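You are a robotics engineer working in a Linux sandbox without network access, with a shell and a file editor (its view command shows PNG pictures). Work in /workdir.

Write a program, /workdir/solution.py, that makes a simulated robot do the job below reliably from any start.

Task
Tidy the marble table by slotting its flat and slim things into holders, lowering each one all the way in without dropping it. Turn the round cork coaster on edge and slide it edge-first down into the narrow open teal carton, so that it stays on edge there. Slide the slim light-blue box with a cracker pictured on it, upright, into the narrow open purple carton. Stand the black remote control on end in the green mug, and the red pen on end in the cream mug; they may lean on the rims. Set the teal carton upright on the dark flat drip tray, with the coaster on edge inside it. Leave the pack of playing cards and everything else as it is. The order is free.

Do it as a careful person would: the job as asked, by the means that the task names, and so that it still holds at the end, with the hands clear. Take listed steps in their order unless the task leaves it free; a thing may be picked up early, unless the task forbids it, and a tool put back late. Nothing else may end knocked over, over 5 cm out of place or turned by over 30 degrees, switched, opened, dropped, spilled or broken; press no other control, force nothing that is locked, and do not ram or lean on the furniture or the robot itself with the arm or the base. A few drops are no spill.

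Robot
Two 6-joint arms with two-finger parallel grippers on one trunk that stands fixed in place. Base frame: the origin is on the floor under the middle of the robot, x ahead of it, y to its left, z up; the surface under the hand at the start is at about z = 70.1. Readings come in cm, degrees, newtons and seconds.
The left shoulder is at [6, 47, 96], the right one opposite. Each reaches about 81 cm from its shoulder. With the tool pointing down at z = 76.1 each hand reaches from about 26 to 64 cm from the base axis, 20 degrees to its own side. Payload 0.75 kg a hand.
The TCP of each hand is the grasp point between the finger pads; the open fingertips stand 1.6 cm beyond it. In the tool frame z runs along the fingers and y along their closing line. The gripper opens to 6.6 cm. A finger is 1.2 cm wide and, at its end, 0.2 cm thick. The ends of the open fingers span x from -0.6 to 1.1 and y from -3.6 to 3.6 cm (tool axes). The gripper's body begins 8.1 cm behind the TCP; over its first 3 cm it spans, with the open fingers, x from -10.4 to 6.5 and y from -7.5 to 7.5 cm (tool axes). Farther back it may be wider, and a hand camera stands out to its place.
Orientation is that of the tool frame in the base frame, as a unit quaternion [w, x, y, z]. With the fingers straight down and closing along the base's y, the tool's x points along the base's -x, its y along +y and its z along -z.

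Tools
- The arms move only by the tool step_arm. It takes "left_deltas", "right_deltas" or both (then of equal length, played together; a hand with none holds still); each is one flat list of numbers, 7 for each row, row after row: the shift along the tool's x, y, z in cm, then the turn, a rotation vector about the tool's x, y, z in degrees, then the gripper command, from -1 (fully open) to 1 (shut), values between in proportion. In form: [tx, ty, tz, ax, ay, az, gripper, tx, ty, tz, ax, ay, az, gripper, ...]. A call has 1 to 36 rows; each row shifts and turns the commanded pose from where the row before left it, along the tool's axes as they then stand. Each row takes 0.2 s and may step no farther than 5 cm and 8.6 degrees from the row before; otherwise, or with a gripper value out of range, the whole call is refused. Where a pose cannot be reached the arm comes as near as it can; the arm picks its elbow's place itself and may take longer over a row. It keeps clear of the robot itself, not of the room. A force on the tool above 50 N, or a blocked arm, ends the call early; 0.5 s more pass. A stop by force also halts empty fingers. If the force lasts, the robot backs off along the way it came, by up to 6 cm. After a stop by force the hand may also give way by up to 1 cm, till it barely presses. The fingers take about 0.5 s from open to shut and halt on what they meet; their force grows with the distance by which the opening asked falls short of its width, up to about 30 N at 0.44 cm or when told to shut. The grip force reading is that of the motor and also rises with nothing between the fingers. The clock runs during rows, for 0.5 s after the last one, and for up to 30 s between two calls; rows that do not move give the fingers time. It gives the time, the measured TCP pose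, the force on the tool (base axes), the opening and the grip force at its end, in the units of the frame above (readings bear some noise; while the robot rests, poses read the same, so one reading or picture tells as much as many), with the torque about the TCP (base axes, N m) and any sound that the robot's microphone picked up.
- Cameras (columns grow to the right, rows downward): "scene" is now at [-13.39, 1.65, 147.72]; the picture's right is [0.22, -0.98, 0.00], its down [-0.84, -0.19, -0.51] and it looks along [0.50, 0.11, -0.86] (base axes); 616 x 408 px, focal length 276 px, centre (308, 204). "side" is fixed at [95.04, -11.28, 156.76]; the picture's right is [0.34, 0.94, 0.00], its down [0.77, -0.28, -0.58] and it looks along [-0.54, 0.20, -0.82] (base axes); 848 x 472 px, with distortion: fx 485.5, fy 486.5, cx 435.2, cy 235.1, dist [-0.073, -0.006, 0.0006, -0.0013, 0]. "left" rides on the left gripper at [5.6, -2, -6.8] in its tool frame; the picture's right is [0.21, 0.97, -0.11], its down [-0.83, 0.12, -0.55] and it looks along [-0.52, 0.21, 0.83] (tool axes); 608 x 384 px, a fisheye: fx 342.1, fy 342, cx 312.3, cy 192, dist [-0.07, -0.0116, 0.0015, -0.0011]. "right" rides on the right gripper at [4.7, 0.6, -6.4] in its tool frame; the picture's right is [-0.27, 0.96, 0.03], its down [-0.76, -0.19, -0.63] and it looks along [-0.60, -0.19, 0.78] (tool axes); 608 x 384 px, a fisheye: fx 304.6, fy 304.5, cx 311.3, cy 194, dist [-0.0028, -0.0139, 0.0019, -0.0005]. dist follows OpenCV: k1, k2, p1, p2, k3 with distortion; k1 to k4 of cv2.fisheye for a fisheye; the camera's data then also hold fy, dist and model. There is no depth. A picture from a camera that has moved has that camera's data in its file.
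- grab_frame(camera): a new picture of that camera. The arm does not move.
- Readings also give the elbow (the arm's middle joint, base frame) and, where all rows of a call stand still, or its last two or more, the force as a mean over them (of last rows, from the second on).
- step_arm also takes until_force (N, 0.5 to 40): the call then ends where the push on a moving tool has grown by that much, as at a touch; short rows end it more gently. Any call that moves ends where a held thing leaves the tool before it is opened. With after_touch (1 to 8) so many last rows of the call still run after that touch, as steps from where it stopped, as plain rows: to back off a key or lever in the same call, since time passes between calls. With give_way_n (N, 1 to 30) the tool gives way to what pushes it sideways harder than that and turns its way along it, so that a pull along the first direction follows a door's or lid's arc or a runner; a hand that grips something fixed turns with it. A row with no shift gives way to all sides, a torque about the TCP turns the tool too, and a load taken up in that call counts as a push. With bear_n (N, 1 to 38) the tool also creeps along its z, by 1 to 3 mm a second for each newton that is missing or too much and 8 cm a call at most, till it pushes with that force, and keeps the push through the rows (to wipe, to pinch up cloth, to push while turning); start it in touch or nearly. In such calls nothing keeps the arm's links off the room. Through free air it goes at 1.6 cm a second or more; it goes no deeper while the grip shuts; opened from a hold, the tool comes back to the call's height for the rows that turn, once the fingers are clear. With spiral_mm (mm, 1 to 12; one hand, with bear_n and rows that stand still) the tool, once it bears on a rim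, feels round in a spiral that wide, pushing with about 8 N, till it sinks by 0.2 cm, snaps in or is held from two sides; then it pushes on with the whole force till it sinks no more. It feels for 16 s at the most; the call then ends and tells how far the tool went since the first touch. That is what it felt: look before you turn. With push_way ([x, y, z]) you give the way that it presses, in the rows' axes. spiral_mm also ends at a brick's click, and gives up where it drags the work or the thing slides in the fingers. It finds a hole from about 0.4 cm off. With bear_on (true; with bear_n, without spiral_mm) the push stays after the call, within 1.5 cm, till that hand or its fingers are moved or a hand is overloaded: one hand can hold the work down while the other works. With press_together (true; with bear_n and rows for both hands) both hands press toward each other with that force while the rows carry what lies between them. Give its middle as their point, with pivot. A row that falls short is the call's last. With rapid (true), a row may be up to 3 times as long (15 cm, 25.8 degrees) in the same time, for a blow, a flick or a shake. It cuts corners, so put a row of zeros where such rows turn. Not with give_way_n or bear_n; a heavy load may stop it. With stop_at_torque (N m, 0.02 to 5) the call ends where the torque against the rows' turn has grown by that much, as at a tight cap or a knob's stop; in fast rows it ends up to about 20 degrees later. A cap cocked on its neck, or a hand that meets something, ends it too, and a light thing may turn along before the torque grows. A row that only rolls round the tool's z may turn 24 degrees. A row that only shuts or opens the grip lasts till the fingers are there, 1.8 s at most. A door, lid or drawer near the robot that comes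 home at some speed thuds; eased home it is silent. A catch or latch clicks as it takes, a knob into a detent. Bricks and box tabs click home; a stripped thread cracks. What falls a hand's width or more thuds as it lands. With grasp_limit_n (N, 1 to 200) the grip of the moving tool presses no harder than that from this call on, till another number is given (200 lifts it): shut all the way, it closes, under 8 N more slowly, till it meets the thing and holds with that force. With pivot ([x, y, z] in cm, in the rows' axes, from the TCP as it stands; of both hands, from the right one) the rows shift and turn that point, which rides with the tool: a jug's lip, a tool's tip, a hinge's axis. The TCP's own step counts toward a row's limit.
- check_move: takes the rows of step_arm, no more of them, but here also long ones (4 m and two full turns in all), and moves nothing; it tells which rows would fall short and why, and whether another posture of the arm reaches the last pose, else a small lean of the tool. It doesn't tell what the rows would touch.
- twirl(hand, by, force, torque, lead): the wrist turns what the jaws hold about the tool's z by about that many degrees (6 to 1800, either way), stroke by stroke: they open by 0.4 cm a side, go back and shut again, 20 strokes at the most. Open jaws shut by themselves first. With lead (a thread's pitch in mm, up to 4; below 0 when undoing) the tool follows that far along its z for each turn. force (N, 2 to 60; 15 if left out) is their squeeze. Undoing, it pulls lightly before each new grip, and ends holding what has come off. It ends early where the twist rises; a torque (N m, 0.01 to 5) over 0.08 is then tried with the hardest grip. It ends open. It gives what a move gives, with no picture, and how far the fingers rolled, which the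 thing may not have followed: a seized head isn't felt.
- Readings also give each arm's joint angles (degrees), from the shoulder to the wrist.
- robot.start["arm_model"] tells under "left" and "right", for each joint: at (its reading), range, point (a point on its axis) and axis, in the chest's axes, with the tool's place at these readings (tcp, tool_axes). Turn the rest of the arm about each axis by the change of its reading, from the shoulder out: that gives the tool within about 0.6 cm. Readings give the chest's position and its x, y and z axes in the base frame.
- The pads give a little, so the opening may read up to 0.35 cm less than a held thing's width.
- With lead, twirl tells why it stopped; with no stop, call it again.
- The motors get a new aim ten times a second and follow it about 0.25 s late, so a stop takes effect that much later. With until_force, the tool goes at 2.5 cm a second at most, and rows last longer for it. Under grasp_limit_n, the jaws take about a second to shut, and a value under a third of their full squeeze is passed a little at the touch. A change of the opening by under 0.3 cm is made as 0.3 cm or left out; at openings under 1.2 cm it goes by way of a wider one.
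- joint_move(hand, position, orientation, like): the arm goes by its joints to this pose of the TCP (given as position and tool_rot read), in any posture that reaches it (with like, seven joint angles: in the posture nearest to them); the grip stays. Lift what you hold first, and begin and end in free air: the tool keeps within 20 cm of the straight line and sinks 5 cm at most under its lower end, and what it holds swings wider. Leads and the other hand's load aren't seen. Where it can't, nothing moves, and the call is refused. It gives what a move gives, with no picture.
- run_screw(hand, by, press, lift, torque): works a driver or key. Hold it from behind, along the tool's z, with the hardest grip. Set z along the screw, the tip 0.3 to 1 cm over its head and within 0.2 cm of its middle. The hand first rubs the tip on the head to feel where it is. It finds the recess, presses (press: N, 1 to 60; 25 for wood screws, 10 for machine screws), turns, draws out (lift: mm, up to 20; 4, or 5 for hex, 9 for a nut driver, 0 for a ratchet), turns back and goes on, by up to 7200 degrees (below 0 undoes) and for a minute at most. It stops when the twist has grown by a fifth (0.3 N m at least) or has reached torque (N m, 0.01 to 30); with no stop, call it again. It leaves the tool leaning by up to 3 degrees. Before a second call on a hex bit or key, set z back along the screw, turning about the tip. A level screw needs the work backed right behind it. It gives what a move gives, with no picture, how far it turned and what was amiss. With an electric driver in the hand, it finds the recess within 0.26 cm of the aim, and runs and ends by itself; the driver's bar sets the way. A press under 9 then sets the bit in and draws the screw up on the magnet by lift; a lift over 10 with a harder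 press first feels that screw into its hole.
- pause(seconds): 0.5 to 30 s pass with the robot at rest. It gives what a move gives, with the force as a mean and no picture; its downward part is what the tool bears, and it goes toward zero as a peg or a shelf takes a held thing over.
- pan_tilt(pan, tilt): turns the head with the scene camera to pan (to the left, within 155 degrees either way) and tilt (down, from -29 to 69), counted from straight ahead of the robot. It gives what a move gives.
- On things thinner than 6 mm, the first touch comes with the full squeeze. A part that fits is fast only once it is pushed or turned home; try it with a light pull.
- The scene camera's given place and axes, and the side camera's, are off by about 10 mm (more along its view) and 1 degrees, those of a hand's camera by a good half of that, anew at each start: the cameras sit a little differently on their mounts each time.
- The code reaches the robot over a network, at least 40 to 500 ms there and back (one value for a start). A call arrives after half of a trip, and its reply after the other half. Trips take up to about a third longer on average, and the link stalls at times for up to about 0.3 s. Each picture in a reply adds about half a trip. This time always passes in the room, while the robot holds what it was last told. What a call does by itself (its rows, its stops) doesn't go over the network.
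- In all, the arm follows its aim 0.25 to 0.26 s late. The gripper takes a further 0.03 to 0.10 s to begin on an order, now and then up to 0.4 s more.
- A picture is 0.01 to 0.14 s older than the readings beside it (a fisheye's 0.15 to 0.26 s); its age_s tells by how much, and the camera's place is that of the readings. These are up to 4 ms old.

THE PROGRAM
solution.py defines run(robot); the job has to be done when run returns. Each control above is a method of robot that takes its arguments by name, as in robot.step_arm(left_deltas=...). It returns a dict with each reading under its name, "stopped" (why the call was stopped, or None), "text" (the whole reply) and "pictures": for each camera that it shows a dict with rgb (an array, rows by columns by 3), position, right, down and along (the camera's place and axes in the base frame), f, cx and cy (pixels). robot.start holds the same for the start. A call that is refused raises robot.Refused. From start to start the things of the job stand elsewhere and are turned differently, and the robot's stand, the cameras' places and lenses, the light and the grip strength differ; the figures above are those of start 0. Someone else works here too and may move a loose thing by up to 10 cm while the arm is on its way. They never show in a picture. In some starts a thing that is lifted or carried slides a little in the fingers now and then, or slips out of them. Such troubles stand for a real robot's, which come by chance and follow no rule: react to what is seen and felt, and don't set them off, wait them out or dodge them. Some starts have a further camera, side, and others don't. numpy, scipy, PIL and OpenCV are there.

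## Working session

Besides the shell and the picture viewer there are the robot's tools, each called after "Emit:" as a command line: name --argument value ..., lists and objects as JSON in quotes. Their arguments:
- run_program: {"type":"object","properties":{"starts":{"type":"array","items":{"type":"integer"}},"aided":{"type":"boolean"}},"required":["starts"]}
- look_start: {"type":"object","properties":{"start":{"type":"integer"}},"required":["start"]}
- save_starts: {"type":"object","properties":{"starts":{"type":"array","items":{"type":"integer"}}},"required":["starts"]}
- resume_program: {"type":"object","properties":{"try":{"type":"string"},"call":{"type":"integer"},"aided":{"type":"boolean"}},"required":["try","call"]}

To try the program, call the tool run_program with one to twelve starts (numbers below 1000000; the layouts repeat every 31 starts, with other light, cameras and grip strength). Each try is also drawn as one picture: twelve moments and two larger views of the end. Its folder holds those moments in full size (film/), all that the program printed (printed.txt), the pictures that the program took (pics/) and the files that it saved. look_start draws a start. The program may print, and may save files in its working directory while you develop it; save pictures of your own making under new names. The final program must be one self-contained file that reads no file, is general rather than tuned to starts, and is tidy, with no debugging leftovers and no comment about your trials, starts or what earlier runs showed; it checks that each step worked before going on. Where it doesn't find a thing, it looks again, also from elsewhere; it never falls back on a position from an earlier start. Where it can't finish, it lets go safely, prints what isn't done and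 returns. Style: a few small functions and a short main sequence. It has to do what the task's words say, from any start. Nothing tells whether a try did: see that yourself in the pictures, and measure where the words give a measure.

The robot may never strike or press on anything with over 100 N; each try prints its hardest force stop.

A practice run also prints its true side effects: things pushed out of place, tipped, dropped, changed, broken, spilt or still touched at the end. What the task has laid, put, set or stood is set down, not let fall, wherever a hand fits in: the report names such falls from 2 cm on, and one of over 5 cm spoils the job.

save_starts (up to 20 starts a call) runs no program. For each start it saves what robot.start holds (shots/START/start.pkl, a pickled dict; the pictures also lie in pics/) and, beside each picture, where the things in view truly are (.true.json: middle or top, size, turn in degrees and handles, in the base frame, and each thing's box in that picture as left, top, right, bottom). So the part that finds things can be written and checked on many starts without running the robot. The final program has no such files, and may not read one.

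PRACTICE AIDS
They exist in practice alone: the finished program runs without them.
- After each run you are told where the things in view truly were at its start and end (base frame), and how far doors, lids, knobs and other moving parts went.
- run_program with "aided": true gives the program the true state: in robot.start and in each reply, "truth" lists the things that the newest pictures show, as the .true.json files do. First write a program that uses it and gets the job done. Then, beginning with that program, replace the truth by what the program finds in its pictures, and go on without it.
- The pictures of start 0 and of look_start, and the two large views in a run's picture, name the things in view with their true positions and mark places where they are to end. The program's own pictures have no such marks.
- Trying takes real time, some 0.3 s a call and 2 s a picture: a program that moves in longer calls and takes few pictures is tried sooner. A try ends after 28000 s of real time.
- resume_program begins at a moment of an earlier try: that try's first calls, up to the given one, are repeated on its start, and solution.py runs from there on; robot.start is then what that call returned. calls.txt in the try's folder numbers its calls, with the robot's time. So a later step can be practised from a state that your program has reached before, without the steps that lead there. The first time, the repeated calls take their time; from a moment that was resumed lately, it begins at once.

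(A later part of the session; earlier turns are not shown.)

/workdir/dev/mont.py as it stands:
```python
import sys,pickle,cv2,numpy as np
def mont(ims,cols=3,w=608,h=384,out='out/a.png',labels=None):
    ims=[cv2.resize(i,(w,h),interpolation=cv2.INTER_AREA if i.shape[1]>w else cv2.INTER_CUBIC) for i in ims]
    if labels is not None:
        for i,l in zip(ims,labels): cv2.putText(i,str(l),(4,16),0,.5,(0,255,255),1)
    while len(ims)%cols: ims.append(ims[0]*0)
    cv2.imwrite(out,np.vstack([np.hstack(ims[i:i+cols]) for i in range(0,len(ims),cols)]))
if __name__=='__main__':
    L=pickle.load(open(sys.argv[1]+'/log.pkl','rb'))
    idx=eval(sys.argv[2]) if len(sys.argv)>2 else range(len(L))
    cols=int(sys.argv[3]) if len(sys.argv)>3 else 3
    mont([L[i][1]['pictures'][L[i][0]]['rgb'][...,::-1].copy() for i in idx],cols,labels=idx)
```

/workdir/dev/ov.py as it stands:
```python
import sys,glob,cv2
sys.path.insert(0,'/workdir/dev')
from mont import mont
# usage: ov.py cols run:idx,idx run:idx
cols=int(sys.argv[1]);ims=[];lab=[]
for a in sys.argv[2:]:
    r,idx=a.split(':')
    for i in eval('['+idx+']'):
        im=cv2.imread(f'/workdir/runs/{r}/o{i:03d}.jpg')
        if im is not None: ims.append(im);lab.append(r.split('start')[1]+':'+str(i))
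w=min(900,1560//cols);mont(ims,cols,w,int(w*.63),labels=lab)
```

Emit:
run_program --starts '[160,161,162,163,164,165,166,167,168,169,170,171]' --aided true

```text
start 160: the program ran to its end; ended at 713 s after 315 calls; force stops 0; side effects: none; picture: runs/077_start160/film.png
truly, at the start (base frame, cm): remote control middle [30.4, 8.6, 72.2], turned 31.0 degrees; mug top [45.1, -6.6, 72.0], turned -82.0 degrees; pen middle [27.0, 41.7, 71.8], turned -96.0 degrees; coaster middle [40.1, 50.4, 79.2], turned -84.0 degrees; tea carton top [42.6, 35.3, 71.6], turned -52.0 degrees; cracker box middle [40.0, 73.6, 77.7], turned 82.0 degrees; peppermint tea box middle [42.6, 35.3, 75.1], turned -52.0 degrees; drip tray middle [64.5, 41.8, 72.1], turned 81.0 degrees; berry tea box middle [40.1, 50.4, 75.1], turned 6.0 degrees; pack of cards middle [41.8, 17.4, 81.7], turned -84.0 degrees; mug middle [45.4, -8.4, 76.1], turned -82.0 degrees; mug middle [45.1, 17.8, 76.1], turned 6.0 degrees; mug middle [58.8, 15.2, 76.1], turned 109.0 degrees; crisp box middle [58.9, -7.5, 73.5], turned -113.0 degrees; embossed glass middle [56.7, 71.3, 76.2], turned -12.0 degrees; embossed glass middle [64.3, 63.9, 76.2], turned 24.0 degrees
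truly, at the end (base frame, cm): remote control middle [45.0, -7.0, 80.8], turned 65.0 degrees; mug top [45.1, -6.6, 72.0], turned -82.0 degrees; pen middle [59.3, 12.5, 77.8], turned -98.0 degrees; coaster middle [62.5, 39.7, 76.7], turned 173.0 degrees; tea carton top [64.1, 40.2, 71.9], turned -85.0 degrees; cracker box middle [39.6, 50.7, 78.0], turned -83.0 degrees; peppermint tea box middle [64.1, 40.2, 75.4], turned -85.0 degrees; drip tray middle [64.5, 41.8, 72.1], turned 81.0 degrees; berry tea box middle [40.1, 50.4, 75.1], turned 6.0 degrees; embossed glass middle [46.1, 88.7, 76.2], turned -27.0 degrees
truly, parts that move: tea box flap turns from 0 (shut) to 160 (open) degrees: 80 at the start, 80 to 80 on the way, 80 at the end; left table drawer slides from 0 (shut) to 440 (open) mm: 0 at the start, 0 to 0 on the way, 0 at the end
Setback: the pen caught on the cream mug.

start 161: the program ran to its end; ended at 725 s after 305 calls; force stops 0; side effects: none; picture: runs/077_start161/film.png
truly, at the start (base frame, cm): remote control middle [24.0, 6.5, 72.2], turned 16.0 degrees; mug top [29.6, -13.1, 72.1], turned -157.0 degrees; pen middle [24.2, 25.9, 71.9], turned -59.0 degrees; mug top [51.8, 1.2, 72.1], turned 108.0 degrees; coaster middle [40.8, 43.8, 78.9], turned -97.0 degrees; tea carton top [39.0, 26.0, 71.6], turned 63.0 degrees; cracker box middle [49.2, 68.1, 77.4], turned 171.0 degrees; tea carton top [40.8, 43.8, 71.6], turned -7.0 degrees; peppermint tea box middle [39.0, 26.0, 75.0], turned 63.0 degrees; drip tray middle [70.6, 28.0, 72.1], turned 170.0 degrees; pack of cards middle [35.3, 11.2, 81.8], turned -97.0 degrees; mug middle [38.6, 10.8, 76.1], turned -7.0 degrees; mug middle [28.0, -13.8, 76.1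], turned -157.0 degrees; berry tea box middle [40.8, 43.8, 75.0], turned -7.0 degrees; mug middle [51.3, 2.9, 76.1], turned 108.0 degrees; embossed glass middle [57.6, 58.0, 76.4], turned -15.0 degrees
truly, at the end (base frame, cm): remote control middle [28.9, -11.5, 80.1], turned -156.0 degrees; mug top [29.5, -12.9, 72.1], turned -157.0 degrees; pen middle [52.7, 1.4, 78.0], turned -10.0 degrees; mug top [51.8, 1.1, 72.1], turned 108.0 degrees; coaster middle [68.9, 26.5, 76.5], turned -124.0 degrees; tea carton top [69.0, 28.2, 71.9], turned -178.0 degrees; cracker box middle [40.7, 44.1, 77.7], turned -95.0 degrees; peppermint tea box middle [69.0, 28.2, 75.3], turned -178.0 degrees; drip tray middle [70.6, 28.0, 72.1], turned 170.0 degrees
truly, parts that move: tea box flap turns from 0 (shut) to 160 (open) degrees: 80 at the start, 80 to 80 on the way, 80 at the end
Setback: the remote does not show where it should.
Setback: the remote is not where it was.

start 162: the program ran to its end; ended at 564 s after 277 calls; force stops 0; side effects: none; picture: runs/077_start162/film.png
truly, at the start (base frame, cm): remote control middle [32.0, -8.5, 72.3], turned -167.0 degrees; mug top [36.1, -23.1, 72.1], turned -146.0 degrees; pen middle [28.2, 14.6, 71.9], turned 76.0 degrees; mug top [61.0, -6.2, 72.1], turned -112.0 degrees; coaster middle [43.6, 30.3, 79.4], turned -89.0 degrees; tea carton top [45.9, 10.0, 71.7], turned -149.0 degrees; cracker box middle [38.4, 49.3, 77.8], turned -96.0 degrees; peppermint tea box middle [45.9, 10.0, 75.3], turned -149.0 degrees; drip tray middle [68.7, 19.8, 72.2], turned 103.0 degrees; pack of cards middle [42.4, -2.7, 81.9], turned -89.0 degrees; berry tea box middle [43.6, 30.3, 75.3], turned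 1.0 degrees; mug middle [45.7, -2.7, 76.2], turned 1.0 degrees; mug middle [34.7, -24.2, 76.2], turned -146.0 degrees; embossed glass middle [65.3, 39.3, 76.7], turned 17.0 degrees; embossed glass middle [57.2, 52.6, 76.7], turned -59.0 degrees; mug middle [60.3, -7.9, 76.2], turned -112.0 degrees
truly, at the end (base frame, cm): remote control middle [35.9, -23.1, 80.9], turned -148.0 degrees; mug top [36.1, -23.1, 72.1], turned -146.0 degrees; pen middle [61.1, -5.5, 77.9], turned -112.0 degrees; mug top [61.0, -6.2, 72.1], turned -112.0 degrees; coaster middle [68.0, 16.6, 76.8], turned -105.0 degrees; tea carton top [69.1, 18.2, 72.0], turned -53.0 degrees; cracker box middle [44.0, 30.1, 78.1], turned -88.0 degrees; tea carton top [43.6, 30.3, 71.7], turned 0.0 degrees; peppermint tea box middle [69.1, 18.2, 75.6], turned -53.0 degrees; drip tray middle [68.8, 19.8, 72.2], turned 103.0 degrees; embossed glass middle [55.4, 69.2, 76.7], turned -112.0 degrees

start 163: the program ran to its end; ended at 624 s after 274 calls; force stops 0; side effects: none; picture: runs/077_start163/film.png
truly, at the start (base frame, cm): remote control middle [22.7, -15.4, 72.1], turned -179.0 degrees; pen middle [28.0, 5.0, 71.7], turned -143.0 degrees; coaster middle [33.6, 24.8, 78.9], turned -84.0 degrees; tea carton top [39.8, 6.4, 71.5], turned 82.0 degrees; cracker box middle [22.8, 37.5, 77.4], turned 177.0 degrees; tea carton top [33.6, 24.8, 71.5], turned 6.0 degrees; peppermint tea box middle [39.8, 6.4, 74.9], turned 82.0 degrees; drip tray middle [60.3, 21.0, 72.0], turned 27.0 degrees; pack of cards middle [35.5, -8.2, 81.6], turned -84.0 degrees; mug middle [38.7, -7.9, 76.0], turned 6.0 degrees; berry tea box middle [33.6, 24.8, 74.9], turned 6.0 degrees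; mug middle [54.3, -8.8, 76.0], turned 138.0 degrees; mug middle [38.2, -26.2, 76.0], turned 157.0 degrees; embossed glass middle [55.6, 36.2, 76.5], turned 56.0 degrees; embossed glass middle [49.7, 45.8, 76.5], turned -12.0 degrees; folded paper middle [62.2, -11.2, 71.8], its own corners [[61.5, -4.9, 72.5], [62.2, -17.5, 71.3], [62.9, -17.5, 71.3], [62.0, -4.9, 72.5]], 100% lying open
truly, at the end (base frame, cm): remote control middle [39.6, -26.8, 80.7], turned -120.0 degrees; pen middle [56.5, -9.8, 77.7], turned 168.0 degrees; coaster middle [57.6, 23.5, 76.5], turned -167.0 degrees; tea carton top [58.6, 21.8, 71.8], turned 25.0 degrees; cracker box middle [33.6, 24.9, 77.7], turned 95.0 degrees; tea carton top [33.6, 24.8, 71.5], turned 6.0 degrees; peppermint tea box middle [58.6, 21.8, 75.2], turned 25.0 degrees; drip tray middle [60.3, 21.0, 72.0], turned 27.0 degrees; embossed glass middle [44.8, 63.1, 76.5], turned -72.0 degrees
truly, parts that move: tea box flap turns from 0 (shut) to 160 (open) degrees: 80 at the start, 80 to 80 on the way, 80 at the end

start 164: the program ran to its end; ended at 565 s after 270 calls; force stops 0; side effects: none; picture: runs/077_start164/film.png
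truly, at the start (base frame, cm): remote control middle [31.7, -11.7, 70.4], turned -170.0 degrees; mug top [38.4, -29.5, 70.2], turned 91.0 degrees; pen middle [28.3, 15.6, 70.0], turned -78.0 degrees; coaster middle [41.6, 23.8, 77.2], turned -90.0 degrees; cracker box middle [38.8, 39.4, 75.7], turned -135.0 degrees; tea carton top [41.6, 23.8, 69.8], turned 0.0 degrees; peppermint tea box middle [47.0, 9.4, 73.2], turned -85.0 degrees; drip tray middle [60.7, 10.3, 70.3], turned -87.0 degrees; pack of cards middle [40.3, -9.2, 79.9], turned -90.0 degrees; mug middle [43.6, -9.2, 74.3], turned 0.0 degrees; berry tea box middle [41.6, 23.8, 73.2], turned 0.0 degrees; mug middle [38.3, -27.7, 74.3], turned 91.0 degrees; mug middle [56.1, -13.5, 74.3], turned 118.0 degrees; embossed glass middle [62.6, 30.1, 74.9], turned -2.0 degrees; embossed glass middle [52.4, 43.0, 74.9], turned -16.0 degrees; folded paper middle [66.6, -14.8, 70.1], its own corners [[66.6, -8.5, 70.8], [66.0, -21.1, 69.5], [66.7, -21.1, 69.5], [67.1, -8.5, 70.8]], 100% lying open
truly, at the end (base frame, cm): remote control middle [38.4, -29.6, 79.0], turned 154.0 degrees; pen middle [57.0, -15.0, 77.3], turned -32.0 degrees; coaster middle [57.5, 13.0, 74.8], turned -116.0 degrees; tea carton top [59.2, 13.3, 70.1], turned -86.0 degrees; cracker box middle [41.9, 23.7, 75.9], turned -89.0 degrees; tea carton top [41.6, 23.8, 69.8], turned 0.0 degrees; peppermint tea box middle [59.2, 13.3, 73.5], turned -86.0 degrees; drip tray middle [60.7, 10.3, 70.3], turned -87.0 degrees; embossed glass middle [48.7, 58.7, 74.9], turned -130.0 degrees

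start 165: the program ran to its end; ended at 692 s after 280 calls; force stops 0; side effects: none; picture: runs/077_start165/film.png
truly, at the start (base frame, cm): remote control middle [33.5, -10.1, 70.4], turned 14.0 degrees; mug top [48.9, -20.9, 70.2], turned 103.0 degrees; pen middle [30.3, 10.0, 70.0], turned 99.0 degrees; mug top [59.0, -7.2, 70.2], turned 91.0 degrees; coaster middle [43.0, 29.6, 77.4], turned -86.0 degrees; tea carton top [44.8, 8.8, 69.8], turned -167.0 degrees; cracker box middle [41.3, 57.7, 75.8], turned -166.0 degrees; tea carton top [43.0, 29.6, 69.8], turned 4.0 degrees; peppermint tea box middle [44.8, 8.8, 73.3], turned -167.0 degrees; drip tray middle [63.5, 19.0, 70.3], turned -83.0 degrees; pack of cards middle [43.7, -3.5, 80.0], turned -86.0 degrees; berry tea box middle [43.0, 29.6, 73.3], turned 4.0 degrees; mug middle [47.0, -3.3, 74.3], turned 4.0 degrees; embossed glass middle [52.7, 51.4, 74.9], turned 29.0 degrees; embossed glass middle [61.5, 39.2, 74.9], turned -2.0 degrees; mug middle [48.5, -19.2, 74.3], turned 103.0 degrees
truly, at the end (base frame, cm): remote control middle [48.8, -20.9, 79.0], turned 103.0 degrees; mug top [48.9, -20.9, 70.2], turned 103.0 degrees; pen middle [59.8, -7.4, 76.1], turned -175.0 degrees; coaster middle [59.4, 20.0, 74.9], turned -103.0 degrees; tea carton top [61.3, 20.3, 70.1], turned -82.0 degrees; cracker box middle [43.5, 29.1, 76.1], turned 94.0 degrees; peppermint tea box middle [61.3, 20.3, 73.6], turned -82.0 degrees; drip tray middle [63.5, 19.0, 70.3], turned -83.0 degrees; embossed glass middle [50.8, 63.2, 74.9], turned -122.0 degrees

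start 166: the program ran to its end; ended at 654 s after 289 calls; force stops 0; side effects: none; picture: runs/077_start166/film.png
truly, at the start (base frame, cm): remote control middle [22.4, -3.9, 71.6], turned -178.0 degrees; mug top [35.5, -26.7, 71.5], turned -74.0 degrees; pen middle [24.8, 12.9, 71.3], turned -153.0 degrees; mug top [53.7, -9.0, 71.5], turned 74.0 degrees; coaster middle [36.8, 26.0, 78.3], turned -91.0 degrees; tea carton top [40.1, 5.1, 71.0], turned 103.0 degrees; cracker box middle [39.6, 48.6, 76.8], turned 42.0 degrees; tea carton top [36.8, 26.0, 71.0], turned -1.0 degrees; peppermint tea box middle [40.1, 5.1, 74.4], turned 103.0 degrees; drip tray middle [62.2, 13.2, 71.5], turned 12.0 degrees; pack of cards middle [34.9, -7.0, 81.3], turned -91.0 degrees; mug middle [38.2, -7.0, 75.5], turned -1.0 degrees; berry tea box middle [36.8, 26.0, 74.4], turned -1.0 degrees; embossed glass middle [50.7, 38.2, 76.2], turned -6.0 degrees; mug middle [54.2, -7.3, 75.5], turned 74.0 degrees; embossed glass middle [59.9, 32.4, 76.2], turned -35.0 degrees
truly, at the end (base frame, cm): remote control middle [35.6, -26.6, 80.2], turned 46.0 degrees; mug top [35.5, -26.7, 71.5], turned -74.0 degrees; pen middle [52.7, -7.1, 78.2], turned -57.0 degrees; mug top [53.7, -9.0, 71.5], turned 74.0 degrees; coaster middle [59.7, 16.0, 75.9], turned 143.0 degrees; tea carton top [60.3, 14.2, 71.3], turned -168.0 degrees; cracker box middle [36.7, 25.9, 77.1], turned -90.0 degrees; peppermint tea box middle [60.3, 14.2, 74.7], turned -168.0 degrees; drip tray middle [62.2, 13.2, 71.5], turned 12.0 degrees; embossed glass middle [48.6, 63.2, 76.2], turned -133.0 degrees
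truly, parts that move: tea box flap turns from 0 (shut) to 160 (open) degrees: 80 at the start, 80 to 80 on the way, 80 at the end; left table drawer slides from 0 (shut) to 440 (open) mm: 0 at the start, 0 to 0 on the way, 0 at the end
Setback: the remote does not show where it should.

start 167: the program ran to its end; ended at 577 s after 255 calls; force stops 0; side effects: none; picture: runs/077_start167/film.png
truly, at the start (base frame, cm): remote control middle [25.7, -22.4, 71.3], turned -178.0 degrees; pen middle [24.3, -2.3, 70.9], turned 97.0 degrees; mug top [57.1, -13.7, 71.1], turned -77.0 degrees; coaster middle [36.3, 17.8, 78.3], turned -84.0 degrees; tea carton top [36.4, 2.0, 70.7], turned -53.0 degrees; cracker box middle [28.4, 34.7, 76.7], turned -165.0 degrees; tea carton top [36.3, 17.8, 70.7], turned 6.0 degrees; peppermint tea box middle [36.4, 2.0, 74.2], turned -53.0 degrees; drip tray middle [64.2, 14.5, 71.2], turned 177.0 degrees; pack of cards middle [38.5, -15.2, 80.8], turned -84.0 degrees; mug middle [41.8, -14.8, 75.2], turned 6.0 degrees; embossed glass middle [49.2, 32.5, 75.8], turned 14.0 degrees; embossed glass middle [59.9, 30.2, 75.8], turned 27.0 degrees; mug middle [57.5, -15.4, 75.2], turned -77.0 degrees; berry tea box middle [36.3, 17.8, 74.2], turned 6.0 degrees; mug middle [41.9, -34.3, 75.2], turned -82.0 degrees
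truly, at the end (base frame, cm): remote control middle [42.3, -32.9, 79.9], turned -17.0 degrees; mug top [41.6, -32.5, 71.1], turned -82.0 degrees; pen middle [55.5, -12.1, 77.8], turned -37.0 degrees; coaster middle [63.1, 18.1, 75.7], turned 22.0 degrees; tea carton top [62.6, 16.4, 71.0], turned -4.0 degrees; cracker box middle [36.8, 17.1, 77.0], turned -83.0 degrees; peppermint tea box middle [62.6, 16.4, 74.5], turned -4.0 degrees; drip tray middle [64.2, 14.5, 71.2], turned 177.0 degrees; embossed glass middle [47.0, 58.7, 75.8], turned -106.0 degrees

start 168: the program ran to its end; ended at 630 s after 262 calls; force stops 0; side effects: none; picture: runs/077_start168/film.png
truly, at the start (base frame, cm): remote control middle [31.2, -55.5, 71.9], turned 78.0 degrees; mug top [19.6, -68.6, 71.7], turned -30.0 degrees; pen middle [26.5, -34.8, 71.5], turned -10.0 degrees; mug top [46.9, -50.2, 71.7], turned -88.0 degrees; coaster middle [37.7, -11.5, 78.6], turned -96.0 degrees; tea carton top [34.3, -24.7, 71.3], turned 173.0 degrees; cracker box middle [37.3, 4.9, 77.1], turned 113.0 degrees; tea carton top [37.7, -11.5, 71.3], turned -6.0 degrees; peppermint tea box middle [34.3, -24.7, 74.7], turned 173.0 degrees; drip tray middle [62.2, -26.6, 71.8], turned 155.0 degrees; pack of cards middle [32.5, -44.1, 81.5], turned -96.0 degrees; berry tea box middle [37.7, -11.5, 74.7], turned -6.0 degrees; mug middle [35.8, -44.5, 75.8], turned -6.0 degrees; mug middle [46.9, -51.9, 75.8], turned -88.0 degrees; embossed glass middle [51.0, 1.3, 76.4], turned 13.0 degrees; folded paper middle [58.0, -52.7, 71.6], its own corners [[58.7, -46.4, 72.3], [56.7, -58.9, 71.1], [57.4, -59.0, 71.1], [59.2, -46.5, 72.3]], 100% lying open
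truly, at the end (base frame, cm): remote control middle [20.0, -68.6, 80.5], turned -58.0 degrees; mug top [19.6, -68.6, 71.7], turned -30.0 degrees; pen middle [46.8, -50.0, 78.8], turned -113.0 degrees; mug top [46.9, -50.2, 71.7], turned -88.0 degrees; coaster middle [59.4, -27.7, 76.2], turned -168.0 degrees; tea carton top [60.6, -26.3, 71.6], turned 143.0 degrees; cracker box middle [37.3, -11.3, 77.3], turned -97.0 degrees; peppermint tea box middle [60.6, -26.3, 75.0], turned 143.0 degrees; drip tray middle [62.2, -26.6, 71.8], turned 155.0 degrees; mug middle [21.2, -69.5, 75.8], turned -30.0 degrees; pack of cards middle [32.5, -44.1, 81.5], turned -96.0 degrees; crisp box middle [47.0, -74.8, 73.1], turned -104.0 degrees; mug middle [35.8, -44.5, 75.8], turned -6.0 degrees; mug middle [46.9, -51.9, 75.8], turned -88.0 degrees
truly, parts that move: tea box flap turns from 0 (shut) to 160 (open) degrees: 75.2 at the start, 75.2 to 75.2 on the way, 75.2 at the end

start 169: the program ran to its end; ended at 533 s after 243 calls; force stops 0; side effects: none; picture: runs/077_start169/film.png
truly, at the start (base frame, cm): remote control middle [23.4, -2.3, 72.3], turned -171.0 degrees; mug top [35.9, -18.2, 72.1], turned -143.0 degrees; pen middle [29.4, 6.4, 71.9], turned 83.0 degrees; mug top [51.8, -2.0, 72.1], turned 119.0 degrees; coaster middle [36.0, 40.1, 79.0], turned -90.0 degrees; tea carton top [34.3, 27.5, 71.7], turned -26.0 degrees; cracker box middle [27.1, 55.9, 77.5], turned 97.0 degrees; tea carton top [36.0, 40.1, 71.7], turned 0.0 degrees; peppermint tea box middle [34.3, 27.5, 75.1], turned -26.0 degrees; drip tray middle [65.7, 31.7, 72.2], turned 14.0 degrees; pack of cards middle [34.7, 7.1, 81.8], turned -90.0 degrees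; mug middle [38.0, 7.1, 76.1], turned 0.0 degrees; berry tea box middle [36.0, 40.1, 75.1], turned 0.0 degrees; mug middle [50.9, -0.4, 76.1], turned 119.0 degrees; mug middle [34.4, -19.2, 76.1], turned -143.0 degrees; embossed glass middle [57.3, 48.4, 76.6], turned 26.0 degrees
truly, at the end (base frame, cm): remote control middle [35.6, -18.1, 80.8], turned -125.0 degrees; pen middle [52.4, -2.4, 77.9], turned 145.0 degrees; coaster middle [64.7, 32.0, 76.6], turned 146.0 degrees; tea carton top [65.0, 30.1, 72.0], turned -165.0 degrees; cracker box middle [35.9, 39.9, 77.8], turned 92.0 degrees; tea carton top [36.0, 40.0, 71.7], turned 0.0 degrees; peppermint tea box middle [65.0, 30.1, 75.4], turned -165.0 degrees; drip tray middle [65.7, 31.7, 72.2], turned 14.0 degrees; embossed glass middle [46.5, 73.1, 76.6], turned -64.0 degrees; embossed glass middle [53.5, 62.1, 76.6], turned -11.0 degrees
truly, parts that move: tea box flap turns from 0 (shut) to 160 (open) degrees: 80 at the start, 80 to 80 on the way, 80 at the end

start 170: the program ran to its end; ended at 579 s after 277 calls; force stops 0; side effects: none; picture: runs/077_start170/film.png
truly, at the start (base frame, cm): remote control middle [28.7, -3.4, 71.2], turned -157.0 degrees; mug top [31.7, -23.6, 71.0], turned -137.0 degrees; pen middle [28.7, 15.8, 70.8], turned 76.0 degrees; mug top [55.2, -6.5, 71.0], turned 92.0 degrees; coaster middle [40.1, 34.7, 78.1], turned -87.0 degrees; tea carton top [44.1, 18.5, 70.6], turned 89.0 degrees; cracker box middle [29.1, 47.1, 76.6], turned 122.0 degrees; tea carton top [40.1, 34.7, 70.6], turned 3.0 degrees; peppermint tea box middle [44.1, 18.5, 74.1], turned 89.0 degrees; drip tray middle [67.9, 23.7, 71.1], turned 8.0 degrees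; pack of cards middle [40.4, 1.7, 80.9], turned -87.0 degrees; mug middle [43.6, 1.9, 75.1], turned 3.0 degrees; berry tea box middle [40.1, 34.7, 74.1], turned 3.0 degrees; embossed glass middle [59.9, 41.2, 75.4], turned 78.0 degrees; embossed glass middle [52.8, 55.0, 75.4], turned 27.0 degrees; mug middle [30.4, -24.8, 75.1], turned -137.0 degrees
truly, at the end (base frame, cm): remote control middle [31.9, -23.5, 79.8], turned -1.0 degrees; mug top [31.7, -23.6, 71.0], turned -137.0 degrees; pen middle [54.8, -5.5, 76.9], turned 83.0 degrees; coaster middle [63.9, 26.8, 75.6], turned 146.0 degrees; tea carton top [63.9, 24.8, 70.9], turned -174.0 degrees; cracker box middle [40.7, 34.9, 76.9], turned 93.0 degrees; tea carton top [40.0, 34.7, 70.6], turned 3.0 degrees; peppermint tea box middle [63.9, 24.8, 74.4], turned -174.0 degrees; drip tray middle [67.9, 23.7, 71.1], turned 8.0 degrees; embossed glass middle [51.1, 71.3, 75.4], turned -55.0 degrees
truly, parts that move: tea box flap turns from 0 (shut) to 160 (open) degrees: 79.9 at the start, 79.9 to 79.9 on the way, 79.9 at the end
Setback: the pen or the load has shifted.

start 171: the program ran to its end; ended at 667 s after 277 calls; force stops 0; side effects: none; picture: runs/077_start171/film.png
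truly, at the start (base frame, cm): remote control middle [25.2, -8.6, 72.3], turned -158.0 degrees; pen middle [32.5, 4.7, 71.9], turned 160.0 degrees; mug top [52.4, -12.4, 72.1], turned -73.0 degrees; coaster middle [41.5, 28.1, 79.3], turned -95.0 degrees; tea carton top [42.7, 15.1, 71.7], turned -19.0 degrees; cracker box middle [45.7, 38.8, 77.7], turned 172.0 degrees; tea carton top [41.5, 28.1, 71.7], turned -5.0 degrees; peppermint tea box middle [42.7, 15.1, 75.2], turned -19.0 degrees; drip tray middle [65.6, 13.7, 72.2], turned -101.0 degrees; pack of cards middle [36.9, -4.6, 81.8], turned -95.0 degrees; berry tea box middle [41.5, 28.1, 75.2], turned -5.0 degrees; embossed glass middle [59.4, 39.2, 76.3], turned 0.0 degrees; mug middle [40.2, -4.9, 76.1], turned -5.0 degrees; embossed glass middle [56.3, 56.9, 76.3], turned -143.0 degrees; embossed glass middle [70.8, 33.9, 76.3], turned -4.0 degrees; mug middle [53.0, -14.2, 76.1], turned -73.0 degrees
truly, at the end (base frame, cm): remote control middle [34.7, -31.3, 80.8], turned -155.0 degrees; mug top [34.8, -32.2, 72.1], turned 75.0 degrees; pen middle [53.1, -13.2, 78.0], turned -21.0 degrees; coaster middle [63.6, 15.1, 76.8], turned 151.0 degrees; tea carton top [65.5, 15.2, 72.0], turned -78.0 degrees; cracker box middle [41.6, 28.1, 78.0], turned -96.0 degrees; tea carton top [41.4, 28.0, 71.7], turned -6.0 degrees; peppermint tea box middle [65.5, 15.2, 75.5], turned -78.0 degrees; drip tray middle [65.7, 13.7, 72.2], turned -101.0 degrees
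```

```bash
cd /workdir && for r in runs/077_start*; do echo -n "${r:14}: "; grep ^touch $r/notes.txt | awk '{printf "%s>%s/%s ", $2,$4,$5}'; done; echo; grep -n "SETBACK" runs/077_start160/notes.txt runs/077_start161/notes.txt | cut -c1-150; L=$(grep -n "SETBACK" runs/077_start160/notes.txt | head -1 | cut -d: -f1); sed -n "$((L-32)),$((L))p" runs/077_start160/notes.txt | cut -c1-150
```

```text
160: 3.889>3.89/3.0 161: 3.697>3.69/3.8 162: 3.916>3.84/1.4 163: 3.84>3.77/3.3 164: 3.77>3.75/2.3 165: 3.856>3.74/2.1 166: 3.72>3.66/3.3 167: 3.872>3.84/3.3 168: 3.718>3.64/2.8 169: 3.736>3.66/4.1 170: 3.804>3.81/3.3 171: 3.882>3.83/1.7 
runs/077_start160/notes.txt:292:! SETBACK slot_in the pen caught on the cream mug
runs/077_start161/notes.txt:199:! SETBACK pick the remote does not show where it should
runs/077_start161/notes.txt:212:! SETBACK pick the remote is not where it was
         move l 1 to [ -40.   18.  135.   19.   46. -140.] miss [ 0.05 -0.03  0.01] w 3.61
         move l 8 to [ -40.   27.  134.   22.   38. -144.] miss [-0.12 -0.17  0.25] w 3.58
  pic 80 l 527 pen  
confirm pen True [ 0. -0. -0. -0.  0. -0.] [-0.1 -0.1  0.3 -0.1 -0.2 -0.2]
         move l 1 to [ -40.   28.  134.   23.   38. -144.] miss [ 0.37 -0.26  0.21] w 0.84
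  pic 81 l 530    T:[-4.1  0.2  3.4] err [ 0.1  0.2 -0.1] tilt 1 z71.3
set()
         move l 18 to [ -40.    3.  132.   16.   63. -133.] miss [ 0.19 -0.12  0.1 ] w 0.78
  pic 82 l 536 purp tray   T:[-4.   0.2  3.4] err [ 0.1  0.2 -0.1] tilt 0 z84.3
> slot_in pen
         move l 42 to [-54.  39.  60.  55.  52.  59.] miss [-0.29 -0.35 -0.5 ] w 0.78
  pic 83 l 548 crea   T:[-4.3  0.2  3.4] err [-0.1  0.2 -0.1] tilt 70 z89.7
         move l 6 to [-50.  40.  68.  71.  62.  80.] miss [-0.24 -0.33  0.08] w 0.78
         move r 38 to [ 29.  17.  42.  10.  67. 137.] miss [ 0.07 -0.1  -0.4 ] w 6.61
  pic 84 l 561 coas teal tray   T:[-4.   0.4  3.3] err [ 0.1  0.4 -0.2] tilt 90 z86.0
  pic 85 r 561 crac purp teal crea pen* tray   T:[-4.1  0.3  3.3] err [-0.1  0.5 -0.1] tilt 90 z86.0
confirm cream mug True [-0.1 -0.1  0.1 -1.  -1.2 -1.1] [-12.5  -0.3   6.2  -0.7  -0.5  -0.9]
         move l 3 to [-50.  41.  71.  73.  59.  74.] miss [-0.19 -0.16  0.01] w 0.78
         move l 1 to [-50.  41.  71.  73.  59.  74.] miss [-0.2   0.18 -0.71] w 0.78
         move l 1 to [-50.  41.  71.  73.  59.  74.] miss [ 0.13  0.2  -0.17] w 0.78
         move l 1 to [-50.  41.  71.  73.  59.  74.] miss [0.06 0.03 0.1 ] w 0.78
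  pic 86 l 568 coas teal tray   T:[-4.1  0.3  3.3] err [-0.1  0.5 -0.1] tilt 89 z82.3
  pic 87 r 568 crac purp teal crea pen* tray   T:[-4.1  0.3  3.3] err [-0.1  0.5 -0.1] tilt 89 z82.3
confirm cream mug True [ 0.  -0.   0.1 -0.2 -0.7 -0.1] [ 0.1  0.   0.1 -0.5 -1.  -0.1]
         move l 1 to [-49.  41.  71.  72.  58.  74.] miss [-0.14 -0.17 -0.17] w 0.78
         move l 1 to [-49.  41.  71.  72.  58.  74.] miss [0.05 0.05 0.12] w 0.78
         move l 1 to [-49.  41.  71.  72.  58.  74.] miss [0.13 0.1  0.04] w 0.78
         move l 1 to [-49.  41.  71.  72.  58.  74.] miss [ 0.14  0.24 -0.29] w 0.78
         move l 5 to [-49.  44.  72.  74.  57.  70.] miss [0.08 0.05 0.21] w 0.78
  pic 88 l 577 coas teal tray   T:[-3.9  0.3  3.2] err [ 0.   0.5 -0.2] tilt 88 z79.4
  pic 89 r 577 crac purp teal crea pen* tray   NEW pen [-0.   0.3  1.6] T:[-3.9  0.3  3.2] err [-1.4  0.7  0.5] tilt 88 z79.4
confirm cream mug True [-1.2 -0.   0.9 -1.6 -4.9 -3.3] [-7.8 -0.1  4.  -1.8 -5.  -3.8]
! SETBACK slot_in the pen caught on the cream mug
```

```bash
cd /workdir && export OMP_NUM_THREADS=1; python3 dev/ov.py 2 077_start160:87,89 >/dev/null 2>&1; grep -n "def " src/d_world.py
```

```text
30:    def __init__(self, spreads):
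37:    def loosen(self, name, spread):
40:    def fade(self, name, spread, keep=0.0):
54:    def __init__(self, belief, groups, pose_of, view, shape, cover, start, reach=8):
66:    def settle(self, belief, slots, pose_of, view, shape, edges, span):
70:        def misses(poses):
91:    def merit(self):
97:    def holds(self, support, share):
101:def slid(poses, middle, moves):
109:def rate(view, shape, poses, cover):
116:def best_matches(view, shape, parent, seeds, cover):
134:def best_slide(view, shape, parent, start, cover):
144:def best_lean(view, shape, parent, start, cover, holder):
164:    def __init__(self, robot):
186:    def value(self, group, state=None):
189:    def table(self, state=None):
192:    def arm_base(self, side, state=None):
196:    def joint_error(self, side, state=None):
199:    def tool(self, side, state=None, q=None):
204:    def joints(self, side, poses):
208:    def lens(self, side, state=None):
211:    def camera(self, view, state=None):
216:    def parent(self, name, state=None):
224:    def pose(self, name, state=None):
231:    def size(self, name, state=None):
234:    def body(self, name, state=None):
238:    def middle(self, name):
241:    def put(self, name, pose, spread, keeper=None):
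250:    def lose(self, name, pose):
255:    def missing(self, name):
259:    def is_sunk(self, name):
264:    def loose(self):
268:    def hand_parts(self, side):
274:    def load(self, side):
277:    def arm_parts(self, side):
282:    def robot_parts(self):
287:    def look(self, camera):
313:    def drop_doubles(self, view, depths, newcomers):
315:        def likelihood(name):
325:    def depth(self, name, view, open_top=False):
328:    def hiding(self, name, view, depths):
340:    def cover(self, view, parts):
346:    def carve(self, view, depths, seen):
363:    def let_time_pass(self):
370:    def in_view(self, name, view, state=None):
373:    def fit(self, name, view, cover, start=None):
384:    def fit_anew(self, name, view, cover, pose):
392:    def accept(self, fit):
395:    def find_fingers(self, view):
400:            def pose_of(state, y=sign * self.reply[f"{side}_width"] / 2):
407:    def unsure(self, camera):
413:    def plainness(self, name, view, depths):
420:    def track(self, name, view, cover):
448:    def eased(self, support, name, view, pose):
460:    def may_be_at(self, name, view, cover, pose):
472:    def search(self, name, view, cover):
491:    def is_near_by(self, name, view):
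497:    def seeds(self, name, view, cover):
```

View /workdir/out/a.png

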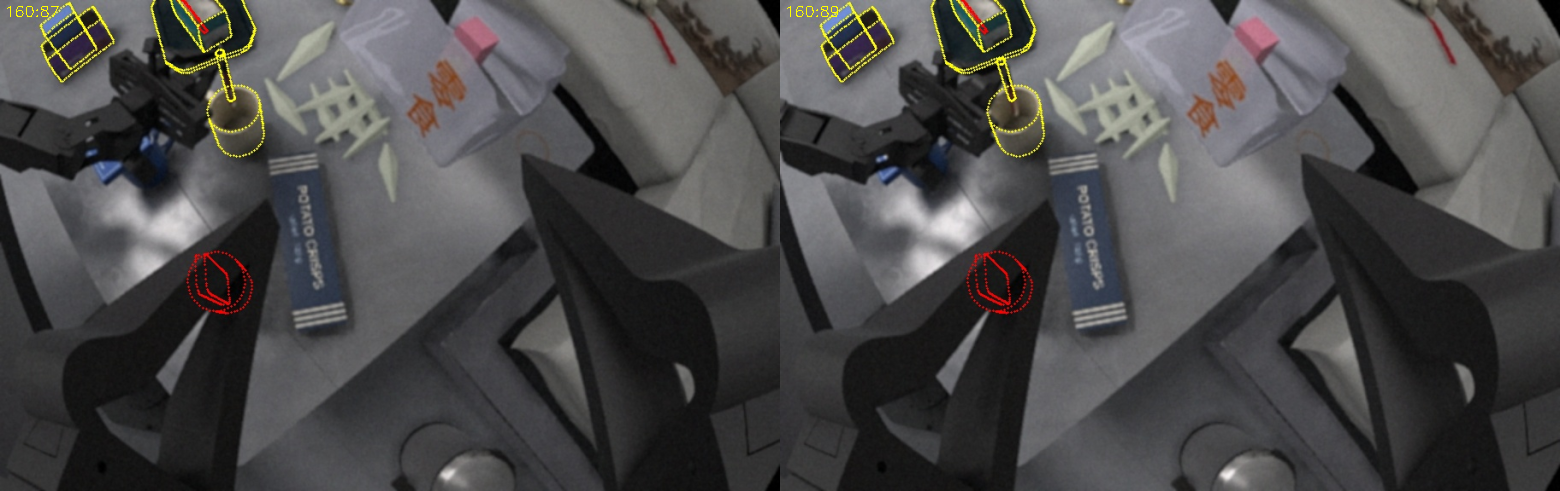

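```bash
cd /workdir && sed -n '91,99p;373,392p;420,459p' src/d_world.py; grep -hE "NEW (pen|remote|cracker box|coaster|teal carton) .*T:" runs/04[34]_*/notes.txt runs/07[67]_*/notes.txt | grep -E "(pen\*.*NEW pen|remo\*.*NEW remote|crac\*.*NEW crack|coas\*.*NEW coas|teal\*.*NEW teal)" | sed 's/.*NEW//' | cut -c1-110 | head -20
```

```text
    def merit(self):
        """The share of the outline that was found, less something for wrong colours within it.
        Within a nearly whole outline they count for less, since they may be mere gloss."""
        wrong = max(0.2 - self.match / max(self.share, 0.01), 0)
        return self.support - wrong * np.interp(self.support, [0.55, 0.8], [0.4, 0.1])

    def holds(self, support, share):
        return self.merit() > support and self.share > share and self.surprise < 40 * self.support**2

    def fit(self, name, view, cover, start=None):
        """Match a thing's outline, beginning where it is expected or at the pose start."""
        start = self.in_view(name, view) if start is None else start
        groups = ["table", view.camera, name, (name, "size")]
        groups += [self.inside[name]] if name in self.inside else []
        groups += product({view.camera, self.held.get(name)} & set(SHOULDER),
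                          ("joints", "base", "play"))
        reach = 0.7 * view.focal[0] / norm(place(start, SHAPES[name].middle))
        return Fit(self.belief, groups, lambda state: self.in_view(name, view, state), view,
                   SHAPES[name], cover, start, int(np.clip(reach, 4, 18)))

    def fit_anew(self, name, view, cover, pose):
        """Match a thing's outline as if it had been moved to this pose in its parent's frame."""
        moved = copy(self)
        moved.known, moved.belief = {**self.known, name: pose}, deepcopy(self.belief)
        moved.belief.fade(name, SLID if name in self.held else IN_HOLDER if name in self.inside
                          else UNSEATED if name in self.known or pose[Z, 3] > 5 else UNPLACED)
        return moved.fit(name, view, cover)

    def accept(self, fit):
    def track(self, name, view, cover):
        """Match a thing where it is expected, unless it shows clearly better somewhere else.
        One that has been sought in vain has to be seen from near by."""
        if self.vain_searches[name] and view.camera == "scene":
            return False
        support, share = PROOF[name] if name in self.loose() else (0.5, 0.15)
        options, standard = [], 0
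        if name in self.known and not self.unsure(view.camera):
            fit = self.fit(name, view, cover)
            standard = fit.merit()
            if fit.holds(0.7 * support, 0.1):
                options.append((standard, fit, self.known[name]))
        for pose in self.search(name, view, cover) if standard < 0.7 else []:
            if name in self.known and not options:
                start = self.in_view(name, view) @ inv(self.pose(name)) @ self.parent(name) @ pose
                fit = self.fit(name, view, cover, start)
                if fit.holds(0.8 * support, share / 2):
                    options.append((fit.merit(), fit, self.known[name]))
            fit = self.fit_anew(name, view, cover, pose)
            TRACE(self, name, view, fit, (support, share), pose, standard)
            if (fit.holds(self.eased(support, name, view, pose), share)
                    and self.may_be_at(name, view, cover, fit.pose)):
                options.append((fit.merit() - 0.2, fit, pose))
        if options:
            _, fit, self.known[name] = max(options, key=lambda option: option[0])
            self.accept(fit)
        return bool(options)

    def eased(self, support, name, view, pose):
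        """Less proof will do near a thing's old place, and the longer it has been searched for.
        A red key tells the remote from a shadow."""
        moved = norm((pose - self.known[name])[:3, 3]) if name in self.known else np.inf
        if name == "remote" and self.missing(name):
            depth = depth_map(view, SHAPES[name], inv(self.camera(view)) @ self.parent(name) @ pose)
            red = view.colours[::2, ::2, COLOUR_INDEX["red"]][np.isfinite(depth)]
            support += -0.1 if (red > 0.5).any() else 0.1
        if name in self.lost and moved < 11:
            support *= 0.8
        return min(support, 0.65 if moved < 4 else 1) * 0.93**self.vain_searches[name]

 pen [-0.1 -0.2  1.7] T:[-3.  -0.1  0.9] err [ 0.1 -0.1  1.5] tilt 6 z106.3
 cracker box [-0.4  0.1  0.2] T:[ 0.4 -0.2  4.5] err [-0.  -0.3 -0. ] tilt 4 z82.5
 cracker box [-0.5  0.1  0.2] T:[ 0.2 -0.1  4.6] err [-0.1 -0.  -0. ] tilt 5 z82.5
 cracker box [ 0.2  0.2 -0.5] T:[0.5 0.1 4.9] err [ 0.3  0.1 -0.6] tilt 1 z77.1
 cracker box [-0.5  0.3  0.2] T:[0.2 0.2 5.1] err [-0.1  0.1  0. ] tilt 6 z83.9
 pen [-0.   0.3  1.6] T:[-3.9  0.3  3.2] err [-1.4  0.7  0.5] tilt 88 z79.4
 cracker box [-0.3  0.1  0.2] T:[ 0.3 -0.1  5. ] err [-0.1 -0.2  0.2] tilt 5 z82.9
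 remote [0.6 0.4 0.4] T:[-2.5 -0.4  1.8] err [-0.7 -0.5  0.2] tilt 90 z85.2
 remote [ 0.1 -0.7  0.6] T:[-4.5  0.1  1.7] err [-1.  -0.1 -0.9] tilt 90 z79.3
```

```bash
cd /workdir && grep -nE '^.{101,}$' src/*.py | grep -vE 'NOTE\(|TRACE\(' | cut -c1-140; python3 - <<'EOF'
import ast,re,collections
s=open('dev/safe_v3.py').read();t=ast.parse(s)
words=collections.Counter(re.findall(r'\w+',s))
names=set()
for n in ast.walk(t):
    if isinstance(n,(ast.FunctionDef,ast.ClassDef)): names.add(n.name)
    if isinstance(n,(ast.Import,ast.ImportFrom)): names|={a.asname or a.name for a in n.names}
    if isinstance(n,ast.Name) and isinstance(n.ctx,ast.Store): names.add(n.id)
    if isinstance(n,ast.Attribute) and isinstance(n.ctx,ast.Store): names.add(n.attr)
print('unused',[n for n in names if words[n]<2])
for f in ast.walk(t):
    if isinstance(f,ast.FunctionDef):
        st={n.id for n in ast.walk(f) if isinstance(n,ast.Name) and isinstance(n.ctx,ast.Store)}|{a.arg for a in f.args.args}
        ld={n.id for n in ast.walk(f) if isinstance(n,ast.Name) and isinstance(n.ctx,ast.Load)}
        u=st-ld-{'_','self'}
        if u: print(f.name,u)
print(sorted([(f.end_lineno-f.lineno,f.name) for f in ast.walk(t) if isinstance(f,ast.FunctionDef)])[-8:])
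EOF
grep -n "NOTE(\|TRACE(" src/*.py | cut -c1-110; sed -n 1,28p src/a_geometry.py
```

```text
src/b_shapes.py:101:    return Shape(np.r_[slab(13.0, 5.85, [0, 4.4]), slab(12.4, 5.25, [7.5])], paint, 0.14, sliver=0.13)
src/c_view.py:177:    offset = steps[best] + np.clip((after - before) / (4 * peak - 2 * before - 2 * after + 1e-9), -1, 1)
src/d_world.py:98:        return self.merit() > support and self.share > share and self.surprise < 40 * self.support**2
src/d_world.py:126:            moves = spread * random.normal(size=(12, len(best), 3)) * [1, 1, 12 * any(shape.headings)]
src/d_world.py:153:        within = (holder.gap(points) < 0) | (points[..., Z] > holder.size[Z]) | (points[..., Z] < 0.5)
src/d_world.py:304:                  and is_bare(view, depths[name], cover) and self.fit(name, view, cover).support < 0.3):
src/d_world.py:368:            self.belief.loosen(name, IN_GRIP / 4 if name in self.held else [0.03, 0.03, 0, 0, 0, 0.3])
src/d_world.py:483:            if self.inside[name] in self.lost or not view.pixels(place(parent, holder.middle))[2][0]:
src/d_world.py:485:            return [best_lean(view, shape, parent, self.known[name] @ size, cover, holder) @ inv(size)]
src/e_room.py:8:    return block(*(np.linspace(a, b, int(np.ceil(abs(b - a) / pitch)) + 1) for a, b in (xs, ys, zs)))
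src/e_room.py:12:    """Points on the fingers, their rail, the wrist, the motor and the camera, in the tool's axes."""
src/e_room.py:45:    return np.concatenate([np.linspace(elbow, wrist, 5, axis=-2), np.linspace(wrist, tool, 4, axis=-2)], -2)
src/f_arm.py:44:                orientation=list(reply[f"{side}_tool_rot"]), like=list(reply[f"{side}_joint angles"]))
src/f_arm.py:112:            self.follow([np.where(np.abs(wanted - q) > [0.08, 0.08, 0.1, 0.2, 0.2, 0.4], wanted, q)])
src/f_arm.py:155:        return (inside * np.isinf(own[row // 2, column // 2]) * ramp(unit(sight)[..., Z], 0.55, 9, 0.4)
src/f_arm.py:184:                     for point, rays in zip(points, sights)] for shape, pose in world.arm_parts(other)]
src/g_plan.py:62:        tips, hands, x, pitch = upright_grasps([-4.6, -3.3, 3.3, 4.6], [0], -0.15, range(-48, 49, 12))
src/g_plan.py:135:    if name == "teal carton" and {"coaster", "purple carton"} <= set(world.known) - set(world.inside):
src/g_plan.py:205:    gaps = np.array([SHAPES[name].gap(place(tools, fingers[fingers[:, Z] > -1])).min(-1) for tools in starts])
src/h_jobs.py:173:    out = overhang(np.r_[place(world.body(name), SHAPES[name].corners), place(tool, hand_points(job.width))])
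unused ['run', 'MUG_HEIGHT']
paint {'point'}
paint {'normal'}
[(23, 'settle'), (24, 'look'), (24, 'reach_for'), (25, 'track'), (27, 'grasps'), (27, 'slot_in'), (29, 'find_edges'), (29, 'pick')]
src/d_world.py:439:            TRACE(self, name, view, fit, (support, share), pose, standard)
src/f_arm.py:217:            NOTE("touch", round(width, 3), round(self.opening, 3), self.width(), self.world.r
src/h_jobs.py:83:    NOTE("confirm", name, name in seen, change.round(1), miss.round(1))
src/h_jobs.py:172:    NOTE(world.look(arm.side))
src/h_jobs.py:292:        NOTE("PLAN", name, plan.side, round(plan.cost, 1), type(plan).__name__, getattr(plan
"""Tidy the marble table: slot the coaster, cracker box, remote and pen into their holders.

Lengths are in cm, angles in degrees, poses are 4x4 matrices in the base frame.
"""
from collections import Counter, namedtuple
from contextlib import suppress
from copy import copy, deepcopy
from itertools import combinations, product

import cv2
import numpy as np
from numpy.linalg import inv, norm
from scipy.ndimage import distance_transform_edt, gaussian_filter, grey_erosion, map_coordinates
from scipy.spatial import ConvexHull, Delaunay
from scipy.spatial.transform import Rotation

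X, Y, Z = 0, 1, 2


# ---------------------------------------------------------------- poses and kinematics

def turn(axis, angle):
    """Rotation about one axis; an array of angles gives a stack of them."""
    a = np.radians(np.asarray(angle, float))
    pose = np.tile(np.eye(4), a.shape + (1, 1))
    i, j = (axis + 1) % 3, (axis + 2) % 3
    pose[..., i, i] = pose[..., j, j] = np.cos(a)
    pose[..., j, i], pose[..., i, j] = np.sin(a), -np.sin(a)
```

```bash
cd /workdir && grep -n MUG_HEIGHT src/*.py; sed -n '250,257p;287,311p;363,368p;478,486p' src/d_world.py; sed -n '42,44p;110,112p;181,186p' src/f_arm.py; sed -n '135,137p;203,207p' src/g_plan.py; sed -n 5,8p src/e_room.py
```

```text
src/d_world.py:4:CARTON_HEIGHT, MUG_HEIGHT = 7.5, 9.5
    def lose(self, name, pose):
        """Note that a thing's place is no longer known; this pose is the best guess."""
        self.put(name, pose, UNSEATED)
        self.lost.add(name)

    def missing(self, name):
        """Whether a thing is lost, or no hand's camera has seen it yet."""
        return name in self.lost or not self.close_looks[name]
    def look(self, camera):
        """Take a picture and update all that it shows; gives the names of the things seen."""
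        picture = self.robot.grab_frame(camera=camera)["pictures"][camera]
        view = self.views[camera] = View(camera, picture)
        self.let_time_pass()
        if camera in SHOULDER and self.reply[f"{camera}_width"] > 6.4:
            self.find_fingers(view)
        depths = {name: self.depth(name, view) for name in self.known if name not in self.lost}
        depths["robot"] = self.cover(view, self.robot_parts())
        newcomers, seen = set(filter(self.missing, SHAPES)), set()
        for name in sorted(SHAPES, key=lambda name: -self.plainness(name, view, depths)):
            cover = self.hiding(name, view, depths)
            if self.track(name, view, cover):
                seen.add(name)
                self.lost.discard(name)
                depths[name] = self.depth(name, view)
            elif (name in self.loose() & set(depths) and not self.unsure(camera)
                  and is_bare(view, depths[name], cover) and self.fit(name, view, cover).support < 0.3):
                self.lost.add(name)
                del depths[name]
        self.drop_doubles(view, depths, newcomers)
        if seen and not self.unsure(camera):
            self.carve(view, depths, seen & self.loose())
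        self.close_looks.update(seen - self.lost if camera in SHOULDER else [])
        return seen - self.lost
    def let_time_pass(self):
        for side, before in self.pictured_at.items():
            self.pictured_at[side] = q = read_joints(self.reply, side)
            self.belief.fade((side, "play"), self.PLAY, np.exp(-np.sqrt(norm(q - before) / 30)))
        for name in self.known:
            self.belief.loosen(name, IN_GRIP / 4 if name in self.held else [0.03, 0.03, 0, 0, 0, 0.3])
        if name in self.held:
            start = inv(self.parent(name)) @ self.body(name)
            return list(best_slide(view, shape, parent, start, cover) @ inv(size))
        if name in self.inside:
            holder = SHAPES[self.inside[name]]
            if self.inside[name] in self.lost or not view.pixels(place(parent, holder.middle))[2][0]:
                return []
            return [best_lean(view, shape, parent, self.known[name] @ size, cover, holder) @ inv(size)]
        seed_sets = [self.seeds(name, view, cover)]
            self.world.reply = robot.joint_move(
                hand=side, position=list(reply[f"{side}_position"]),
                orientation=list(reply[f"{side}_tool_rot"]), like=list(reply[f"{side}_joint angles"]))
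            if norm(miss[:3]) + 0.05 * norm(miss[3:]) < tolerance:
                break
            self.follow([np.where(np.abs(wanted - q) > [0.08, 0.08, 0.1, 0.2, 0.2, 0.4], wanted, q)])
        def weigh(eyes):
            sights = unit(eyes - points[:, None])
            hits = [[shape.hit(place(inv(pose), point)[0], rays @ pose[:3, :3])
                     for point, rays in zip(points, sights)] for shape, pose in world.arm_parts(other)]
            return (np.isinf(hits).all(0) * (0.3 + np.abs(sights @ world.tool(other)[:3, Y]))).T

    if name == "teal carton" and {"coaster", "purple carton"} <= set(world.known) - set(world.inside):
        onward = []
        for side in SHOULDER:
    starts, ends = places[:, None] @ hands, places[:, None] @ shift(y=PUSH) @ hands
    fingers = np.vstack([finger.edges[0][::3] for finger in FINGERS.values()])
    gaps = np.array([SHAPES[name].gap(place(tools, fingers[fingers[:, Z] > -1])).min(-1) for tools in starts])
    cost = ((PUSH_COST + onward.clip(max=30) + lying_cost(world, room, name, outcomes))[:, None]
            + (tilt / 45)**2 + 6 * squeeze(gaps, -0.3, 0.5))

def lattice(xs, ys, zs, pitch):
    """Points that fill a box."""
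    return block(*(np.linspace(a, b, int(np.ceil(abs(b - a) / pitch)) + 1) for a, b in (xs, ys, zs)))
```

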